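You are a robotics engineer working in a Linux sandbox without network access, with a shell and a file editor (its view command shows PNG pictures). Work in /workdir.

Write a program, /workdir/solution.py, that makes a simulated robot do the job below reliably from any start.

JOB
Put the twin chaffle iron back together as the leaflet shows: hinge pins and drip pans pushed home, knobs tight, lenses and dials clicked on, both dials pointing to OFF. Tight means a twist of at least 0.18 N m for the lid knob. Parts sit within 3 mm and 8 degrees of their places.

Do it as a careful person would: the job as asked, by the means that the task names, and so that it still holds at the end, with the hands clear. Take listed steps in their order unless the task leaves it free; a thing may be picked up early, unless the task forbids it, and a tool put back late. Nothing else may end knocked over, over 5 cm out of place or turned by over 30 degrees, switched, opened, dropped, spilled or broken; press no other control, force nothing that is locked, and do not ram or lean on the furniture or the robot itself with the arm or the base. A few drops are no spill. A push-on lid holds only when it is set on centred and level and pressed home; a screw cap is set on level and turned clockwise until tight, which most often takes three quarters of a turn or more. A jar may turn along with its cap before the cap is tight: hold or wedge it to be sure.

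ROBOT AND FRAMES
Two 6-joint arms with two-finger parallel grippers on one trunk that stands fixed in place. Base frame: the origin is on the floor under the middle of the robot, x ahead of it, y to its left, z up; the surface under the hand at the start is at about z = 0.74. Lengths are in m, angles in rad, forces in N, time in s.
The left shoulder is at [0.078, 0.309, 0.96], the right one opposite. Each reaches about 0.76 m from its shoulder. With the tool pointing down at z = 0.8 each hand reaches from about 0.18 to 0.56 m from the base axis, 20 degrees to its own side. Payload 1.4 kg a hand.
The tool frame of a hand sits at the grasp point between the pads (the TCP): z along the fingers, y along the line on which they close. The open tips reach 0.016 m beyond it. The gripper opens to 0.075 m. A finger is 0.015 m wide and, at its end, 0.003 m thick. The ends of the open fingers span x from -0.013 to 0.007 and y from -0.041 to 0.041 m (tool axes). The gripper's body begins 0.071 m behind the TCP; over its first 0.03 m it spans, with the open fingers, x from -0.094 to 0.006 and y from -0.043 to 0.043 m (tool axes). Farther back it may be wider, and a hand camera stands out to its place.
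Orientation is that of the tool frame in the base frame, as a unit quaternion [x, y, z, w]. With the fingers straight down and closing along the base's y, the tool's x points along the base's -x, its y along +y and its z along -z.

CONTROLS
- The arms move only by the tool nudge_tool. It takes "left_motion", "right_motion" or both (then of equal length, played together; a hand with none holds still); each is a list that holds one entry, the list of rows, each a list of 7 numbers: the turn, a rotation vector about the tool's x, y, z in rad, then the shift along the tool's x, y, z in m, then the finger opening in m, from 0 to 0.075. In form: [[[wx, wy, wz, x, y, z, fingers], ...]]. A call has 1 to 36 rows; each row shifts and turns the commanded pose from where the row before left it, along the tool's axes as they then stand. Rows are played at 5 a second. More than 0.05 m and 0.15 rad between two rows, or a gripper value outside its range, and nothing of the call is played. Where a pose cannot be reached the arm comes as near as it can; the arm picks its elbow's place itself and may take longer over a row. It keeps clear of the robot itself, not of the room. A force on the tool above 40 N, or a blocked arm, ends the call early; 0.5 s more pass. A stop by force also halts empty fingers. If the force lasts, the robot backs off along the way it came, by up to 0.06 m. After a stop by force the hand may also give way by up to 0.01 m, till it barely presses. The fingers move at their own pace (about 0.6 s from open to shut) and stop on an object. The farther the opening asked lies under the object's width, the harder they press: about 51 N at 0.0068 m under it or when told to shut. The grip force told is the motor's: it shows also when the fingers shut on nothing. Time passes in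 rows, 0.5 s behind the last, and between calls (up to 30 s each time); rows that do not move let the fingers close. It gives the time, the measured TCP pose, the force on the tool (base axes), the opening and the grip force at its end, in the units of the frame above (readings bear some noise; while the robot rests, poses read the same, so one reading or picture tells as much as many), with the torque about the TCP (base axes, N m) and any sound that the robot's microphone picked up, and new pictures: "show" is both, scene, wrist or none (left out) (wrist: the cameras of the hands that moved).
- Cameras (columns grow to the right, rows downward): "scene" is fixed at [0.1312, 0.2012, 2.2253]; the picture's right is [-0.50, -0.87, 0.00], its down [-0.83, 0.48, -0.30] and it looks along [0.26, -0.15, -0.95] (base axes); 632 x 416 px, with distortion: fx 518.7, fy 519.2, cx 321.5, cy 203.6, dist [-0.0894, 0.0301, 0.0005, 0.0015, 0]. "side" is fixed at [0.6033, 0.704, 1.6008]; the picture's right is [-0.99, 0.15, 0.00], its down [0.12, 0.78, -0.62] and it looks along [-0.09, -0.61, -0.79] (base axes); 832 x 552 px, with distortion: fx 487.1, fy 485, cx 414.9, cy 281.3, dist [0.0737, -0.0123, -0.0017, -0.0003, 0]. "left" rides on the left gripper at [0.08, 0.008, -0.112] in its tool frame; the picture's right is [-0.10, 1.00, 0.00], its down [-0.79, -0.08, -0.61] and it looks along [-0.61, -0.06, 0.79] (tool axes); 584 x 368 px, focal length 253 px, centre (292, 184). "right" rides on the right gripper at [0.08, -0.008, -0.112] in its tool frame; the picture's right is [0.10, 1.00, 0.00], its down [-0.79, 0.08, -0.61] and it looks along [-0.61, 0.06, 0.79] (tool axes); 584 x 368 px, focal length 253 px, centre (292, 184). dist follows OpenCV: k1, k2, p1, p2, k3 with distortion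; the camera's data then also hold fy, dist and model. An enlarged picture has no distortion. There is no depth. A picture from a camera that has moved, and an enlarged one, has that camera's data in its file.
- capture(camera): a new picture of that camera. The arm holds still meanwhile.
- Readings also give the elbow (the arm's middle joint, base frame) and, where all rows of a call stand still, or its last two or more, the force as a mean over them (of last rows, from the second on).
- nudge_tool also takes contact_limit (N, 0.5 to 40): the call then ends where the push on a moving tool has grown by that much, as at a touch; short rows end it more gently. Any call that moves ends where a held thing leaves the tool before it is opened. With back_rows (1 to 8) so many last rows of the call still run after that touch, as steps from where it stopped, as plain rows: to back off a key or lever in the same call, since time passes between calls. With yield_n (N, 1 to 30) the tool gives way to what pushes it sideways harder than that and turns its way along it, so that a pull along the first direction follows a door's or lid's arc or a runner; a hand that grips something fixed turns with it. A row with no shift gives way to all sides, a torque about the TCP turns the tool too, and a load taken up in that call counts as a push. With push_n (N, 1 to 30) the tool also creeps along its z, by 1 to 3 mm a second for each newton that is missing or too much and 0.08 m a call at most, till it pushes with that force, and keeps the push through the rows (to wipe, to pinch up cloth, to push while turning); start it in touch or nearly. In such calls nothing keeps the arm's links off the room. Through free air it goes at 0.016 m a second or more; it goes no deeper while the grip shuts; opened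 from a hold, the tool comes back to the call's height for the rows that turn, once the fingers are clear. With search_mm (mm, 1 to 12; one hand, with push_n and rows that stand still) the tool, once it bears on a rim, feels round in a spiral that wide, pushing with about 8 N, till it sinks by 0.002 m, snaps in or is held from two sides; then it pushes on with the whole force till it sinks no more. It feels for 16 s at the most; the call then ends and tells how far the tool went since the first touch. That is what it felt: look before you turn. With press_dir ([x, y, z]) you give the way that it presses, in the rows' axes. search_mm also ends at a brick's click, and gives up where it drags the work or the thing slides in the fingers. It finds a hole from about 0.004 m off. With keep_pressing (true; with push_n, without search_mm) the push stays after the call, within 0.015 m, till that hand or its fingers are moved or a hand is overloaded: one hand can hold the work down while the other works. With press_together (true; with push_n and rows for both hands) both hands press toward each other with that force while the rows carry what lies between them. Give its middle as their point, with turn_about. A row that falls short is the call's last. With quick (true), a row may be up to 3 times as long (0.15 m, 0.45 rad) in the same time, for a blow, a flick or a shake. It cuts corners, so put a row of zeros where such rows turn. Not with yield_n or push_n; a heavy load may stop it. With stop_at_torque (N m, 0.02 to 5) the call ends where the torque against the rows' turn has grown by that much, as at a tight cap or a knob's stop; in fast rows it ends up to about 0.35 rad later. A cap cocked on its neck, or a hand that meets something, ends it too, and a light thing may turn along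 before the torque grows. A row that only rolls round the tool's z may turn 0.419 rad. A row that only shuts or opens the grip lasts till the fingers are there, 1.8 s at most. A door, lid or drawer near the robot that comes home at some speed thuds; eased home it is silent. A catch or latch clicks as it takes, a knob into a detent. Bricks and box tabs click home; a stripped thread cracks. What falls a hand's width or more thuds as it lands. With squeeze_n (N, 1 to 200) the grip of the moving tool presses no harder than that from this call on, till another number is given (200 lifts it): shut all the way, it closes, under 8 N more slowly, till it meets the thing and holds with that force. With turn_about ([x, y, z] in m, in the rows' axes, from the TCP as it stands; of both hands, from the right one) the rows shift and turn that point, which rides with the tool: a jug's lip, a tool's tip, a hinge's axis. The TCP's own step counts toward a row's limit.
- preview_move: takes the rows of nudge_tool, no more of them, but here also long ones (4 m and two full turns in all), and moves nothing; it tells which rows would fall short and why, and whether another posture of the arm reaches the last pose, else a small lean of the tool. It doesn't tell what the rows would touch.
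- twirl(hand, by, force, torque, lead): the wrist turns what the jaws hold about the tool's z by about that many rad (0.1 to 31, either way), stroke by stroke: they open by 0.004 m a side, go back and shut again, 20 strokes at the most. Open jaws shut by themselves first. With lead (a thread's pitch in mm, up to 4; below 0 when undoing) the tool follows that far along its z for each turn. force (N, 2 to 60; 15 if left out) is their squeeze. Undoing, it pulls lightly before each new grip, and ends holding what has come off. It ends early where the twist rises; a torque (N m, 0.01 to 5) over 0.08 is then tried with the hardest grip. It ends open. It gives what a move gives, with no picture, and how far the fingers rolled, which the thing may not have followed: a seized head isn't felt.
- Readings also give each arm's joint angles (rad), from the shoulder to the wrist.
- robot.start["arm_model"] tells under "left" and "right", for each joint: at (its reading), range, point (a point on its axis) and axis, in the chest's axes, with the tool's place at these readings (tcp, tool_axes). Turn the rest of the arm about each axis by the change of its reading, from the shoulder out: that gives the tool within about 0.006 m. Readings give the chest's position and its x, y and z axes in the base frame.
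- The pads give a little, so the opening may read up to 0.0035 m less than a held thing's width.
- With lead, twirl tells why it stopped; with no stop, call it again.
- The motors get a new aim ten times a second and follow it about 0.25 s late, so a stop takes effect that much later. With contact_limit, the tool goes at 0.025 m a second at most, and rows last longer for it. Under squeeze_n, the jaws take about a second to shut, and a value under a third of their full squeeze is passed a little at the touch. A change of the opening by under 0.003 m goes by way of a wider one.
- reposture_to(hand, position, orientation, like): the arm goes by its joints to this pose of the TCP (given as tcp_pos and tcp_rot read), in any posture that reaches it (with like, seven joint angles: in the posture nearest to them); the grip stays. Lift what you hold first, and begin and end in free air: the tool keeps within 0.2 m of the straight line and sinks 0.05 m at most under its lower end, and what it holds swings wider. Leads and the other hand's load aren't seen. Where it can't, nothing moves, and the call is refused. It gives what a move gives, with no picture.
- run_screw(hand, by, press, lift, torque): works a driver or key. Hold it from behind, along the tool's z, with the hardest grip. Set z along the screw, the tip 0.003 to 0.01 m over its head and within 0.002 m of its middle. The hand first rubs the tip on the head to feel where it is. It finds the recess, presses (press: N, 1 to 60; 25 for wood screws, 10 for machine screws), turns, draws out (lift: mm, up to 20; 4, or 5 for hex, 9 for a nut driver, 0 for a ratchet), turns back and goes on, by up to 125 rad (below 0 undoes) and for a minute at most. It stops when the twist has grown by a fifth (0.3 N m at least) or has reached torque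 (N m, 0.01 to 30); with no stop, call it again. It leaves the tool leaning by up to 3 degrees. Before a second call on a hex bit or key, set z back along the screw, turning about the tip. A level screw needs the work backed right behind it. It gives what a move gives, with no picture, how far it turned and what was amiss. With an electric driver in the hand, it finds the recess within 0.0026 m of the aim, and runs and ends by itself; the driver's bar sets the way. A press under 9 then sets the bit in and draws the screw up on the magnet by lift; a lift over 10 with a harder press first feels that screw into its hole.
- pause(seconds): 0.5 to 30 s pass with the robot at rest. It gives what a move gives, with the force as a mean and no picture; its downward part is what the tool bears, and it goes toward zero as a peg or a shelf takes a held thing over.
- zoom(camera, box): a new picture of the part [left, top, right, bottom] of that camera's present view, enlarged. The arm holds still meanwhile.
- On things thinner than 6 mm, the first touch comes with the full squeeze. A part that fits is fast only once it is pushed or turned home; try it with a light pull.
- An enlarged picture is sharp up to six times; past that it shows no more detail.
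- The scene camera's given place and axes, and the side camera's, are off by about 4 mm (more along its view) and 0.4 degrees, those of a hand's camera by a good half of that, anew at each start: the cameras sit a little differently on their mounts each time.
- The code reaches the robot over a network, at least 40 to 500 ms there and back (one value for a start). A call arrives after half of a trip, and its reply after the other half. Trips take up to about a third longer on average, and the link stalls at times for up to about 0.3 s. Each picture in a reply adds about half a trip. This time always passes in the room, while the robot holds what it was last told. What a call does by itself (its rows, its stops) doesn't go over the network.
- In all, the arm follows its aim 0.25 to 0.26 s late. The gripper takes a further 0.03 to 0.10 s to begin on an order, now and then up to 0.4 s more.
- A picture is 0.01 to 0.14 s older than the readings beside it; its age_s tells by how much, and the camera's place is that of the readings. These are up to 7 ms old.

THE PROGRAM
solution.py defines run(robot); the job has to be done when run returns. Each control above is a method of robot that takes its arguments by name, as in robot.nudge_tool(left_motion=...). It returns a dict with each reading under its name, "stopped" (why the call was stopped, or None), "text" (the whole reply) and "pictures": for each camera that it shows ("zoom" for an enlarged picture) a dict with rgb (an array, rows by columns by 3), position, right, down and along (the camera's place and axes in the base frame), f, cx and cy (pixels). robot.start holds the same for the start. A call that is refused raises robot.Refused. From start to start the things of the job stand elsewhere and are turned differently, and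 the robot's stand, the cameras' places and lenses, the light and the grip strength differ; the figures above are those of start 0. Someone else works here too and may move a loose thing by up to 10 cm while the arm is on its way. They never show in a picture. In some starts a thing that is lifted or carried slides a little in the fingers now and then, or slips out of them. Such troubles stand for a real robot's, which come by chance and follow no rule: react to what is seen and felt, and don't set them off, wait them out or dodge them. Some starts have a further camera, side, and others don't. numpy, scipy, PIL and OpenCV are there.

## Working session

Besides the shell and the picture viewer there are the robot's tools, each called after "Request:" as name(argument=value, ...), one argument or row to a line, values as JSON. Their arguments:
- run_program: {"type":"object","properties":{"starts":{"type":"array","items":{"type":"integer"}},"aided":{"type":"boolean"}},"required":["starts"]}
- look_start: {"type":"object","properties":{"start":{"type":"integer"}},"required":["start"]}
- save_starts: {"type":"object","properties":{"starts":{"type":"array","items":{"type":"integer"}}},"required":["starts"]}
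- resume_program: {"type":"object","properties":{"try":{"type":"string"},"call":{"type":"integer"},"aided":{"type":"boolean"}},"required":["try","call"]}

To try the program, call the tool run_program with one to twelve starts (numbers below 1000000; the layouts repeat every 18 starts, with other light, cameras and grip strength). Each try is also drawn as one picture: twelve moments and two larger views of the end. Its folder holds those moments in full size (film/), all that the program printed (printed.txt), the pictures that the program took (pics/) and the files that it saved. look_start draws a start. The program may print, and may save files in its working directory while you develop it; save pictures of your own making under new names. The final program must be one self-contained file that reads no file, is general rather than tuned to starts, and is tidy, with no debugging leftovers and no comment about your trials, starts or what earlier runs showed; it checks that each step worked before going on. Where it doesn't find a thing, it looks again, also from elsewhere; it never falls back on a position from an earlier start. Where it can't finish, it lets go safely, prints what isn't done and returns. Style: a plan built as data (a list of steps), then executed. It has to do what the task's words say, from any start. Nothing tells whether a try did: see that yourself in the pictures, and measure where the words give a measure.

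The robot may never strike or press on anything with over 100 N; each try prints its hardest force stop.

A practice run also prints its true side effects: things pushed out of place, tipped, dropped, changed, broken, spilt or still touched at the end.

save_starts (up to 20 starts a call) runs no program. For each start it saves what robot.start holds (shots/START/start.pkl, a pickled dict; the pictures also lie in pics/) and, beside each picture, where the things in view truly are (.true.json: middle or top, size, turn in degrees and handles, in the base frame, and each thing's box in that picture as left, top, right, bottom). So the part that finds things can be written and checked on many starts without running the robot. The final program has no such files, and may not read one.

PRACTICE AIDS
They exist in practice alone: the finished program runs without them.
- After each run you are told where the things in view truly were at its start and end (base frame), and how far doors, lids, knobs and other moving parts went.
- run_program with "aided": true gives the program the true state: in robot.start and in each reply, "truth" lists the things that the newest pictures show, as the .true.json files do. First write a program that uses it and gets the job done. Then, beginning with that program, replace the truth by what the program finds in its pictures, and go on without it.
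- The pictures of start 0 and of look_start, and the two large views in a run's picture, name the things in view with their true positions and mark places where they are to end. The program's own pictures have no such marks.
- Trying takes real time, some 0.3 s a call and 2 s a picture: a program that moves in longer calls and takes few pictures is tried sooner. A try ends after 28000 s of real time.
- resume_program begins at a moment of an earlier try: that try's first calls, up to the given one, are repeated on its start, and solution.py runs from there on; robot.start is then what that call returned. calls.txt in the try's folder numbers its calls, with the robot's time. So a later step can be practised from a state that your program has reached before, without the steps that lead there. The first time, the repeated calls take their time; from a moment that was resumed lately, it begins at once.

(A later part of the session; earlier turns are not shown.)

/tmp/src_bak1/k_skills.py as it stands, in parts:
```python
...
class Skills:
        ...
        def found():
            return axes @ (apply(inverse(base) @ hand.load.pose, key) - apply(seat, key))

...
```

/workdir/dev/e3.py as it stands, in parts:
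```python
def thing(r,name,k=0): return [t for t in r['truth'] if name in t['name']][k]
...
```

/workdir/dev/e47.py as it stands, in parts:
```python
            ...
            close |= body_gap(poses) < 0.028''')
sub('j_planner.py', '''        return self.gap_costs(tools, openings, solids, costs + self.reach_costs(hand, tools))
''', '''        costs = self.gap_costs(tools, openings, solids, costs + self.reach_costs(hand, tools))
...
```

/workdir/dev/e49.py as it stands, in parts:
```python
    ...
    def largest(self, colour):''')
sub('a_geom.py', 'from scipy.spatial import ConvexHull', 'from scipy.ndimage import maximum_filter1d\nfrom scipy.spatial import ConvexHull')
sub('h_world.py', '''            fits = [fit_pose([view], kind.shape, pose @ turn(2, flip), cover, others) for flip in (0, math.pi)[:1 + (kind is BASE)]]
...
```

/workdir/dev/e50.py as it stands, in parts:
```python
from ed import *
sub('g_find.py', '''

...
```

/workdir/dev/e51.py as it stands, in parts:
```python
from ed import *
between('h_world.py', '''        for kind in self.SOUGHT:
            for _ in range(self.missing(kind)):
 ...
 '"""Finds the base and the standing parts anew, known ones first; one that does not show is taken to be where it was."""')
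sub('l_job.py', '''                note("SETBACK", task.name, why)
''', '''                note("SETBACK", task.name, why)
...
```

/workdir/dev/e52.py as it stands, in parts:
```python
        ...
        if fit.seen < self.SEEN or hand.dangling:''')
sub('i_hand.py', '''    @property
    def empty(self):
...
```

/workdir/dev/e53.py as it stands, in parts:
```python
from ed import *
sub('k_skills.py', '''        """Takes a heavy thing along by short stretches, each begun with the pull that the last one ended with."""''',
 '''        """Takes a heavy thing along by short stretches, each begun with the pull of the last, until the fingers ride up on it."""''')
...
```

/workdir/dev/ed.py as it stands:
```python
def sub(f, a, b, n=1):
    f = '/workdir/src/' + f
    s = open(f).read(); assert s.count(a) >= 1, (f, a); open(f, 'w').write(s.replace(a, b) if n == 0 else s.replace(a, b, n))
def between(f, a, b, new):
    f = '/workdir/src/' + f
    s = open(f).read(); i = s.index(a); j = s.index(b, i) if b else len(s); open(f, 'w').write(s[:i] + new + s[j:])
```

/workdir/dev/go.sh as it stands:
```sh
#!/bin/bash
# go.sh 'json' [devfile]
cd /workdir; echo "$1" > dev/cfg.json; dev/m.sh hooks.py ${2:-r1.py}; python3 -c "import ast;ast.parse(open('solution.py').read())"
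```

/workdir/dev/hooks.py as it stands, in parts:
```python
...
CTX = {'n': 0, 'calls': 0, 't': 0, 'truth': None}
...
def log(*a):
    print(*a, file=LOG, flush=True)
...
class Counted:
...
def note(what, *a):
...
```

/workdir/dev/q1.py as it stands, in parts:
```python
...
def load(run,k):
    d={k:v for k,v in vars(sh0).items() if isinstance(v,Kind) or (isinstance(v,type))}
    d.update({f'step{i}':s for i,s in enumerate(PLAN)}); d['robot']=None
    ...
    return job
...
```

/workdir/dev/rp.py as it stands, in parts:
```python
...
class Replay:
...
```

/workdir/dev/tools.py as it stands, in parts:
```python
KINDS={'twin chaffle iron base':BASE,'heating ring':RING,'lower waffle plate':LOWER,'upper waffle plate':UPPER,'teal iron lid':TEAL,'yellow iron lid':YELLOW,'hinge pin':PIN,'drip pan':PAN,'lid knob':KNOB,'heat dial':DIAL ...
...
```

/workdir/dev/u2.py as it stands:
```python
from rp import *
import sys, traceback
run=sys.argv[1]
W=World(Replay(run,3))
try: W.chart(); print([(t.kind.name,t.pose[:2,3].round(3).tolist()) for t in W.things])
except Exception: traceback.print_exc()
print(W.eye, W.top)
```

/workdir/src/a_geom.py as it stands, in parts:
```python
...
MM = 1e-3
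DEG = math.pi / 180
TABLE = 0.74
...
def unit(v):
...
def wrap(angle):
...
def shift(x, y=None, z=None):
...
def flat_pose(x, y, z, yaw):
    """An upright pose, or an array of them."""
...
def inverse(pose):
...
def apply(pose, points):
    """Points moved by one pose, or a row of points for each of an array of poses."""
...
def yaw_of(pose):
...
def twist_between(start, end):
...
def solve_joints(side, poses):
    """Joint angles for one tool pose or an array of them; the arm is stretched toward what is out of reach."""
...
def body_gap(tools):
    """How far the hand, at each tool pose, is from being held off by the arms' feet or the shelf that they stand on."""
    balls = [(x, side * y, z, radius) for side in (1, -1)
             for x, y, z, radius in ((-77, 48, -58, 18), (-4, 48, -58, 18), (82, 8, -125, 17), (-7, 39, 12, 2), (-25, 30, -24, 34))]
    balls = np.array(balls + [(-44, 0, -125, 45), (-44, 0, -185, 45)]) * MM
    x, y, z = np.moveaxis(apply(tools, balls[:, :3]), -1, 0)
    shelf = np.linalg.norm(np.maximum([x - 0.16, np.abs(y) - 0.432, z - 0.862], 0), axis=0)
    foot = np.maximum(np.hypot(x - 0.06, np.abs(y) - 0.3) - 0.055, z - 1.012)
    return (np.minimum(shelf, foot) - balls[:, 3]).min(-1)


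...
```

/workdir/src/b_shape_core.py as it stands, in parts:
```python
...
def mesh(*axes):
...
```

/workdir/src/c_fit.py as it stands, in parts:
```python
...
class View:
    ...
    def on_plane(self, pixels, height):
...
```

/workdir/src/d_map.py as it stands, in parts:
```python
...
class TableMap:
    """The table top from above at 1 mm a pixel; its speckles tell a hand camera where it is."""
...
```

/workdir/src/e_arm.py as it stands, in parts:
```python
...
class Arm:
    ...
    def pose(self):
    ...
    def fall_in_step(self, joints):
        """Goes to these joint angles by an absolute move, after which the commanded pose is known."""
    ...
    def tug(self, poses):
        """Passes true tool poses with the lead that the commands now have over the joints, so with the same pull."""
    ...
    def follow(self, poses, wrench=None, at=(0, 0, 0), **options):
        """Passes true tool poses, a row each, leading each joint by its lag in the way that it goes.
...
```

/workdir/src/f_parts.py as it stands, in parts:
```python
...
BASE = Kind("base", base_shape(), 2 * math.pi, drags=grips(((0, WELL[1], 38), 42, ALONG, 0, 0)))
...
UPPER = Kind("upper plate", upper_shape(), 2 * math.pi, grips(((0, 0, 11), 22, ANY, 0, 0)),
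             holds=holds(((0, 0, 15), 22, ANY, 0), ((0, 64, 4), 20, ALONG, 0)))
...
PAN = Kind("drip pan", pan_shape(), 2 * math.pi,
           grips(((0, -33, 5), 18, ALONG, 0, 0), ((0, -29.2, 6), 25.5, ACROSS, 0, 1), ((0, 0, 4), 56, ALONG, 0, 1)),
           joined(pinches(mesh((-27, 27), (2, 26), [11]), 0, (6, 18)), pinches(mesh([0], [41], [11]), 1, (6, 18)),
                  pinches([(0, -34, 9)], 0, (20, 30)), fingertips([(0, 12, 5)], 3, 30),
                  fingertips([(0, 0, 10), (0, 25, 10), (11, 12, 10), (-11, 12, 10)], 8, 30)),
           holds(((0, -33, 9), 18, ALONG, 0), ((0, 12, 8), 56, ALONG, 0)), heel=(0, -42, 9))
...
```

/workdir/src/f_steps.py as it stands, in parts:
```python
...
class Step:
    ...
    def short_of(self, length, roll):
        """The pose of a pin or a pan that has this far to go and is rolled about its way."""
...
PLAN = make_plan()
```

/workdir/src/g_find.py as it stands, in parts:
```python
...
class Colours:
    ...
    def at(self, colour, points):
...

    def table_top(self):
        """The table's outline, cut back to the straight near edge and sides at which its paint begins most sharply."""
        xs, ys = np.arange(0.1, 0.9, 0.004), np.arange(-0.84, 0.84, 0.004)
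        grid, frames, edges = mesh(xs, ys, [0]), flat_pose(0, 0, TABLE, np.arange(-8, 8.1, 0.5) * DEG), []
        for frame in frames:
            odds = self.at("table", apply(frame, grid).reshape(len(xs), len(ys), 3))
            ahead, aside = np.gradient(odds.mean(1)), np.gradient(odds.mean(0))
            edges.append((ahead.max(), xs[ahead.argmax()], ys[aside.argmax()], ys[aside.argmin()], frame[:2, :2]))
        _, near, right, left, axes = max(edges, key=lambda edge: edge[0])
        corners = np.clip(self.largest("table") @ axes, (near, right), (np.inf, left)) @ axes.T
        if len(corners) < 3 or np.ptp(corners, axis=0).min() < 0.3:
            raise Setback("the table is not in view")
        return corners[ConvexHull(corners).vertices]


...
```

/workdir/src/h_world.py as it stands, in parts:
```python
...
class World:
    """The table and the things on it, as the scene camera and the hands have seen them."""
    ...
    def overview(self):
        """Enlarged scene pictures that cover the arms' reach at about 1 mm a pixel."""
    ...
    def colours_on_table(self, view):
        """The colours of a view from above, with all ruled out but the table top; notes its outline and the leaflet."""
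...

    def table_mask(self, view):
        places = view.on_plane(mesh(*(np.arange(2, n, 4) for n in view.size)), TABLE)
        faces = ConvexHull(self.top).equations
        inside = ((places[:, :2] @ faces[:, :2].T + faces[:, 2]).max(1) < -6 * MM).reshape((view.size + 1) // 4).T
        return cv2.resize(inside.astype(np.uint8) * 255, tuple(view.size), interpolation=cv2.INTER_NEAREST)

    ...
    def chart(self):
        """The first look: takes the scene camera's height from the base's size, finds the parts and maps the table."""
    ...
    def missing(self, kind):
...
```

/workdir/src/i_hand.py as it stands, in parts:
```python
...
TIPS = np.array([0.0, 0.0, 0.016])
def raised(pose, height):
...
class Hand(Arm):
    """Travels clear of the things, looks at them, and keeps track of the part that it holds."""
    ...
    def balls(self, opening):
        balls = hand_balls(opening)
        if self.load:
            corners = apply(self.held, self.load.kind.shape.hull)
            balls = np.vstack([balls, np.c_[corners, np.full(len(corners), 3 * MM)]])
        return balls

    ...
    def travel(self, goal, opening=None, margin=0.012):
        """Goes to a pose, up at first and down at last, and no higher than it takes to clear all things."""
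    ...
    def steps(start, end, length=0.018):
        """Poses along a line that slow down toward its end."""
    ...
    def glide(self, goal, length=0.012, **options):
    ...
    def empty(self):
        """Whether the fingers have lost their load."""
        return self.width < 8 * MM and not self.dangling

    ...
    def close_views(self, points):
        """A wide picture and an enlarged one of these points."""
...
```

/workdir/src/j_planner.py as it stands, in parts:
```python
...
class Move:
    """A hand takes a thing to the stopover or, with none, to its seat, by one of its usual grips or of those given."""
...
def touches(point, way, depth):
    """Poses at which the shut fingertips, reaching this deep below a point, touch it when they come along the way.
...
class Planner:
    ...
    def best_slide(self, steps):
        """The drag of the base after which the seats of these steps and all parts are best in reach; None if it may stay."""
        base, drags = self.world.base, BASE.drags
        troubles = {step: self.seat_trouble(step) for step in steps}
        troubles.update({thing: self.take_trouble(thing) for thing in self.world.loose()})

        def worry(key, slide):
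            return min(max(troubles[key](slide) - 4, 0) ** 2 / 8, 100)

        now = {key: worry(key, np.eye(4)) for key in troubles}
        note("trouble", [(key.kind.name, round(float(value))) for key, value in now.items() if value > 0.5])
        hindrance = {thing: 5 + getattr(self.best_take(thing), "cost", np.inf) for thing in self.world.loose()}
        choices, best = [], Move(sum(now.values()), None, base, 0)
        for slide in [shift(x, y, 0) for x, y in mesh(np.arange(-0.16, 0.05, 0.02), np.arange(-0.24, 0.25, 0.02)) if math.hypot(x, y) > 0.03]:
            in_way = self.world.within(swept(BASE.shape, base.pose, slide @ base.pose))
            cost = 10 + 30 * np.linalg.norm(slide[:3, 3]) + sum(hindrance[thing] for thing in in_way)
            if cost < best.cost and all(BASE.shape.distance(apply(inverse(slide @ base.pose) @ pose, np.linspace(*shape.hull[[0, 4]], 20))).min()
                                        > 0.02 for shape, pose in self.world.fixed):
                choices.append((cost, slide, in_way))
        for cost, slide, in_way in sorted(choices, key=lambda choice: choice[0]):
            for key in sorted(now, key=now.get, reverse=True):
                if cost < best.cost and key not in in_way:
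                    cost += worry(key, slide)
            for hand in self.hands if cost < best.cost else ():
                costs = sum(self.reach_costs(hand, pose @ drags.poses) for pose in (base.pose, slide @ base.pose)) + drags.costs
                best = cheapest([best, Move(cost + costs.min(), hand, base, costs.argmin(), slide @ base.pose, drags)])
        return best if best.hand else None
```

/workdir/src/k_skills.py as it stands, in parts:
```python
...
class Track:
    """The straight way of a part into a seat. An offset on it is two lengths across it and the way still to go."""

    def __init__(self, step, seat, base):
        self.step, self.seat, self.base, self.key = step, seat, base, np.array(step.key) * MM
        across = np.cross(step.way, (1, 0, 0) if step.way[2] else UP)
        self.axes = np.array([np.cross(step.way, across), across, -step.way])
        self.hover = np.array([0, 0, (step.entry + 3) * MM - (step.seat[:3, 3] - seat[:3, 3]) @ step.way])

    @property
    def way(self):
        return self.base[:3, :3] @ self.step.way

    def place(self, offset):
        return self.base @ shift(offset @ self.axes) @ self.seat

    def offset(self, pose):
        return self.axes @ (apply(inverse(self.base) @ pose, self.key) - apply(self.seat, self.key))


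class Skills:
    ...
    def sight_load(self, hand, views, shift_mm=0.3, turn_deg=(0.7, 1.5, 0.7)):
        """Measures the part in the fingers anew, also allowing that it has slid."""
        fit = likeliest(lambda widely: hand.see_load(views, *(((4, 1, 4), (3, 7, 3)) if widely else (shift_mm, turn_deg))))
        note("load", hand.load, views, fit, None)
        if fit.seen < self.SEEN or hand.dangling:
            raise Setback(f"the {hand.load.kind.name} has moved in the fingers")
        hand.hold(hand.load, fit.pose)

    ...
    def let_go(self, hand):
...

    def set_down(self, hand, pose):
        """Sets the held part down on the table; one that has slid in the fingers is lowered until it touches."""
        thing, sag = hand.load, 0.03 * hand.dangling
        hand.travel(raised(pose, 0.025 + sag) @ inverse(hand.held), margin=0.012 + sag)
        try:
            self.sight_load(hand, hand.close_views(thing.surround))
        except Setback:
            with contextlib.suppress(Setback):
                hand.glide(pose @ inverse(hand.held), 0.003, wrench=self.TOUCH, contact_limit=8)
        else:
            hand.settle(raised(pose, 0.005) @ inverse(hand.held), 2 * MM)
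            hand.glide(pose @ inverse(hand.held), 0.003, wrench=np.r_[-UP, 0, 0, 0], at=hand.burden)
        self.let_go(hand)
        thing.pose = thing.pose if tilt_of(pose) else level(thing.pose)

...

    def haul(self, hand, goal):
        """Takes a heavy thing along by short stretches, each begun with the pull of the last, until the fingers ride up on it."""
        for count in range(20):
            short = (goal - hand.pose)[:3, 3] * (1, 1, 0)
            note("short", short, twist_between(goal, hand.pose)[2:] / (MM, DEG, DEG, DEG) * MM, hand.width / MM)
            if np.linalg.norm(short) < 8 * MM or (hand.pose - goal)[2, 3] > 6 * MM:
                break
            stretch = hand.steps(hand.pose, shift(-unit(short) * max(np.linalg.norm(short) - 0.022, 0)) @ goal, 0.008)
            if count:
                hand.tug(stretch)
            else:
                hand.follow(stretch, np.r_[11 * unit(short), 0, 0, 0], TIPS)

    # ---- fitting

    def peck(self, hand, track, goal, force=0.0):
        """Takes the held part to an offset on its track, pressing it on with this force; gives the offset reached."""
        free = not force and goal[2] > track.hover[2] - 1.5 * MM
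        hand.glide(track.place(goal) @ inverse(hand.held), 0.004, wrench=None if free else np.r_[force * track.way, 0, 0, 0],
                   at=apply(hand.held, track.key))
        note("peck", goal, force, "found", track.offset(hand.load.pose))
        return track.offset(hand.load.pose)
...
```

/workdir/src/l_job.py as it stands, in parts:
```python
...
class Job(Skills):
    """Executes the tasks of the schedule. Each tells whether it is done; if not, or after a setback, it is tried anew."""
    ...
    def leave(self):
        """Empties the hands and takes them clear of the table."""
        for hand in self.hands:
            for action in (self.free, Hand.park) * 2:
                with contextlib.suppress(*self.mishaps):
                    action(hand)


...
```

```bash
cd /workdir/dev; ls ../runs/043_start100/film; cat > e54.py <<'EOF'
from ed import *
between('g_find.py', '    def table_top(self):', '        corners = np.clip(', '''    def table_top(self):
        """The table's outline, cut back to the straight near edge and sides at which its paint begins sharply."""
        def edge(odds, places):
            rise = np.gradient(odds)
            return rise.max(), places[rise.argmax() * (rise.max() > 0.1)]

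        xs, ys, edges = np.arange(0.1, 0.9, 0.004), np.arange(-0.84, 0.84, 0.004), []
        for frame in flat_pose(0, 0, TABLE, np.arange(-8, 8.1, 0.5) * DEG):
            odds = self.at("table", apply(frame, mesh(xs, ys, [0])).reshape(len(xs), len(ys), 3))
            sides = (edge(odds.mean(0)[::way][:100], ys[::way])[1] for way in (1, -1))
            edges.append((*edge(odds.mean(1)[:70], xs), *sides, frame[:2, :2]))
        _, near, right, left, axes = max(edges, key=lambda found: found[0])
''')
sub('a_geom.py', '''    """How far the hand, at each tool pose, is from being held off by the arms' feet or the shelf that they stand on."""''',
 '''    """How far the hand and its camera's line of sight, at each tool pose, are from the arms' feet and the shelf under these."""''')
sub('a_geom.py', '''    balls = np.array(balls + [(-44, 0, -125, 45), (-44, 0, -185, 45)]) * MM''',
 '''    balls = np.array(balls + [(-44, 0, -125, 45), (-44, 0, -185, 45), (62, 0, -80, 18), (44, 0, -45, 20), (26, 0, -12, 22)]) * MM''')
sub('i_hand.py', '''corners = apply(self.held, self.load.kind.shape.hull)
''', '''corners = apply(self.held, self.load.kind.shape.hull) - self.sag * self.pose[2, :3]
''')
sub('i_hand.py', '''    @property
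    def dangling(self):
        """Whether the load is an upper plate that has slid down and hangs by its stud."""
        return self.load.kind is UPPER and 2 * MM < self.width < 8 * MM
''', '''    @property
    def sag(self):
        """How much lower than it was gripped the load may hang: an upper plate can slide down to its stud."""
        return 0.03 * (self.load.kind is UPPER and 2 * MM < self.width < 8 * MM)
''')
sub('i_hand.py', 'and not self.dangling', 'and not self.sag')
sub('k_skills.py', 'or hand.dangling:', 'or hand.sag:')
sub('k_skills.py', '''        thing, sag = hand.load, 0.03 * hand.dangling
        hand.travel(raised(pose, 0.025 + sag) @ inverse(hand.held), margin=0.012 + sag)
        try:
            self.sight_load(hand, hand.close_views(thing.surround))
        except Setback:
            with contextlib.suppress(Setback):
                hand.glide(pose @ inverse(hand.held), 0.003, wrench=self.TOUCH, contact_limit=8)
        else:''', '''        thing = hand.load
        hand.travel(raised(pose, 0.025 + hand.sag) @ inverse(hand.held))
        try:
            self.sight_load(hand, hand.close_views(thing.surround))
        except Setback:
            self.lower(hand, pose[2, 3])
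        else:''')
sub('k_skills.py', '''    def set_down(self, hand, pose):
        """Sets the held part down on the table; one that has slid in the fingers is lowered until it touches."""
''', '''    def lower(self, hand, height):
        """Lowers the held part to this height, or until it touches something."""
        with contextlib.suppress(Setback):
            hand.glide(raised(hand.pose, height - hand.load.pose[2, 3]), 0.008, wrench=self.TOUCH, contact_limit=8)

    def set_down(self, hand, pose):
        """Sets the held part down on the table; one that has slid in the fingers is lowered by feel."""
''')
sub('l_job.py', '''        """Empties the hands and takes them clear of the table."""
        for hand in self.hands:
            for action in (self.free, Hand.park) * 2:''', '''        """Empties the hands, if need be where they are, and takes them clear of the table."""
        def put_down(hand):
            if hand.load:
                self.lower(hand, TABLE)
                self.let_go(hand)

        for hand in self.hands:
            for action in (self.free, put_down, Hand.park) * 2:''')
between('k_skills.py', '    def haul(', '    # ---- fitting', '''    def haul(self, hand, goal):
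        """Takes a heavy thing along by short stretches, each begun with the last one's pull, until it sticks or the fingers ride up."""
        ways = []
        for _ in range(20):
            *short, risen = (goal - hand.pose)[:3, 3] * (1, 1, -1)
            ways.append(np.linalg.norm(short))
            note("short", short, twist_between(goal, hand.pose)[2:] / (MM, DEG, DEG, DEG) * MM, hand.width / MM, np.array(hand.reply[hand.name + "_wrist_force"]) * MM)
            if ways[-1] < 8 * MM or risen > 6 * MM or len(ways) > 3 and ways[-3] - ways[-1] < 0.016:
                break
            stretch = hand.steps(hand.pose, shift(*-unit(short) * max(ways[-1] - 0.022, 0), risen) @ goal, 0.008)
            if len(ways) > 1:
                hand.tug(stretch)
            else:
                hand.follow(stretch, np.r_[11 * unit(short), 0, 0, 0, 0], TIPS)

''')
sub('h_world.py', '''    def table_mask(self, view):
        places = view.on_plane(mesh(*(np.arange(2, n, 4) for n in view.size)), TABLE)
        faces = ConvexHull(self.top).equations
        inside = ((places[:, :2] @ faces[:, :2].T + faces[:, 2]).max(1) < -6 * MM).reshape((view.size + 1) // 4).T
''', '''    def overhang(self, points):
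        """How far each point lies beyond the table's edge; negative over the table."""
        faces = ConvexHull(self.top).equations
        return (points[:, :2] @ faces[:, :2].T + faces[:, 2]).max(1)

    def table_mask(self, view):
        places = view.on_plane(mesh(*(np.arange(2, n, 4) for n in view.size)), TABLE)
        inside = (self.overhang(places) < -6 * MM).reshape((view.size + 1) // 4).T
''')
sub('j_planner.py', '''            cost = 10 + 30 * np.linalg.norm(slide[:3, 3]) + sum(hindrance[thing] for thing in in_way)
''', '''            cost = 10 + 30 * np.linalg.norm(slide[:3, 3]) + sum(hindrance[thing] for thing in in_way)
            cost += 3000 * max(self.world.overhang(apply(slide @ base.pose, footprint)).max(), 0)
''')
sub('j_planner.py', '''        choices, best = [], Move(sum(now.values()), None, base, 0)
''', '''        footprint = np.vstack([1.1 * BASE.shape.hull, *(step.short_of(step.entry * MM, 0)[:3, 3] for step in PLAN if step.kind is PAN)])
        choices, best = [], Move(sum(now.values()), None, base, 0)
''')
EOF
python3 e54.py; python3 u2.py 043_start108 | head -3; cat > u4.py <<'EOF'
from rp import *
import sys
for d in sorted(glob.glob('/workdir/runs/04[0-3]_start*')):
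    run=os.path.basename(d); W=World(Replay(run,3))
    try:
        v=TableMap(W.overview()).view; W.colours_on_table(v); print(run, W.top.min(0), W.top.max(0), len(W.fixed))
    except Exception as e: print(run, repr(e))
EOF
python3 u4.py
```

```text
00_0s.png
01_60s.png
02_164s.png
03_280s.png
04_516s.png
05_756s.png
06_1047s.png
07_1303s.png
08_1780s.png
09_2198s.png
10_2657s.png
11_2827s.png
[('base', [0.532, -0.019]), ('teal lid', [0.525, 0.421]), ('yellow lid', [0.519, -0.493]), ('lower plate', [0.519, 0.229]), ('lower plate', [0.439, -0.262]), ('upper plate', [0.367, 0.312]), ('upper plate', [0.358, -0.449]), ('heating ring', [0.311, -0.167]), ('heating ring', [0.282, 0.143]), ('drip pan', [0.685, 0.211]), ('drip pan', [0.659, -0.323]), ('lid knob', [0.366, 0.209]), ('lid knob', [0.565, -0.249]), ('heat dial', [0.319, -0.053]), ('heat dial', [0.375, -0.047]), ('lamp lens', [0.298, 0.067]), ('lamp lens', [0.347, 0.149]), ('hinge pin', [0.679, 0.019]), ('hinge pin', [0.372, 0.089])]
[[-0.817 -0.536  0.212  0.245]
 [-0.576  0.76  -0.3    0.29 ]
040_start36 [ 0.256 -0.62 ] [0.95  0.578] 1
040_start37 [ 0.286 -0.691] [0.959 0.529] 1
040_start38 [ 0.249 -0.668] [0.941 0.524] 1
040_start39 [ 0.256 -0.576] [0.952 0.624] 1
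040_start40 [ 0.251 -0.624] [0.945 0.571] 1
040_start41 [ 0.268 -0.56 ] [0.959 0.632] 1
040_start42 [ 0.192 -0.68 ] [0.886 0.516] 1
040_start43 [ 0.25  -0.724] [0.955 0.481] 1
040_start44 [ 0.164 -0.716] [0.859 0.484] 1
041_start45 [ 0.251 -0.614] [0.959 0.585] 1
041_start46 FileNotFoundError(2, 'No such file or directory')
041_start47 [ 0.239 -0.616] [0.935 0.574] 1
041_start48 [ 0.24  -0.624] [0.93  0.564] 1
041_start49 [ 0.26  -0.524] [0.937 0.676] 1
041_start50 [ 0.248 -0.716] [0.946 0.484] 1
041_start51 [ 0.245 -0.568] [0.933 0.62 ] 1
041_start52 [ 0.246 -0.618] [0.946 0.576] 1
041_start53 FileNotFoundError(2, 'No such file or directory')
041_start58 [ 0.259 -0.617] [0.959 0.576] 1
041_start59 [ 0.248 -0.576] [0.944 0.62 ] 1
041_start61 [ 0.253 -0.712] [0.945 0.48 ] 1
042_start46 FileNotFoundError(2, 'No such file or directory')
042_start47 [ 0.239 -0.616] [0.935 0.574] 1
042_start49 [ 0.26  -0.524] [0.937 0.676] 1
042_start50 [ 0.248 -0.716] [0.946 0.484] 1
042_start58 [ 0.259 -0.617] [0.959 0.576] 1
043_start100 [ 0.252 -0.726] [0.951 0.472] 1
043_start101 [ 0.244 -0.616] [0.939 0.58 ] 1
043_start102 [ 0.24  -0.612] [0.936 0.584] 1
043_start103 [ 0.244 -0.518] [0.949 0.684] 1
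043_start104 [ 0.25  -0.724] [0.959 0.476] 1
043_start105 [ 0.248 -0.569] [0.946 0.636] 1
043_start106 [ 0.252 -0.612] [0.945 0.58 ] 1
043_start107 [ 0.252 -0.66 ] [0.945 0.532] 1
043_start108 [ 0.247 -0.612] [0.941 0.58 ] 1
043_start109 FileNotFoundError(2, 'No such file or directory')
```

```bash
cd /workdir/dev; ls ../runs/041_start46/pics | sort -n | head -24 | grep png | tr '\n' ' '; python3 - <<'EOF'
from ed import *
sub('g_find.py','[::way][:100]','[::way][:112]')
EOF
cat > r8.py <<'EOF'
def run(robot):
    CTX['robot'] = robot = Counted(robot)
    job = CTX['job'] = Job(robot)
    for hand in job.hands:
        hand.fall_in_step(solve_joints(hand.side, hand.rest))
    try:
        job.world.chart()
    except Setback as e:
        return log('FAILED', e)
    W = job.world
    log('MISSING', [k.name for k in World.SOUGHT if W.missing(k)], 'top', W.top.min(0) * 1e3, W.top.max(0) * 1e3, len(W.fixed), 'dz', round((W.eye[2, 3] - W.wide.pose[2, 3]) * 1e3, 1))
    note("survey", [(t.kind.name, t.pose[:2, 3].round(3).tolist()) for t in W.things if not t.step])
    for t in CTX['truth']:
        k = KINDS.get(t['name'])
        if k and k.repeat:
            m = min((x for x in W.things if x.kind is k), key=lambda x: np.linalg.norm(x.pose[:2, 3] - t['centre'][:2]))
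            e = wrap(yaw_of(m.pose) - t['yaw'] * DEG) / DEG
            if abs(e) > 6: log('YAW', t['name'], round(e))
EOF
./go.sh '{"pics":0,"fits":0}' r8.py; grep -n KINDS tools.py | head -3
```

```text
000_left.png 000_right.png 000_scene.png 000_side.png 003_scene.png 004_zoom.png 005_zoom.png 006_zoom.png 007_zoom.png 008_zoom.png 009_zoom.png 010_zoom.png 1:KINDS={'twin chaffle iron base':BASE,'heating ring':RING,'lower waffle plate':LOWER,'upper waffle plate':UPPER,'teal iron lid':TEAL,'yellow iron lid':YELLOW,'hinge pin':PIN,'drip pan':PAN,'lid knob':KNOB,'heat dial':DIAL,'lamp lens':LENS}
4:    return flat_pose(t['centre'][0],t['centre'][1],t['centre'][2]-t['size'][2]/2 if abs(t['centre'][2]-t['size'][2]/2-0.74)>0.002 else 0.74,t['yaw']*DEG)@shift(0,OFF.get(KINDS[t['name']],0)*MM,0)
```

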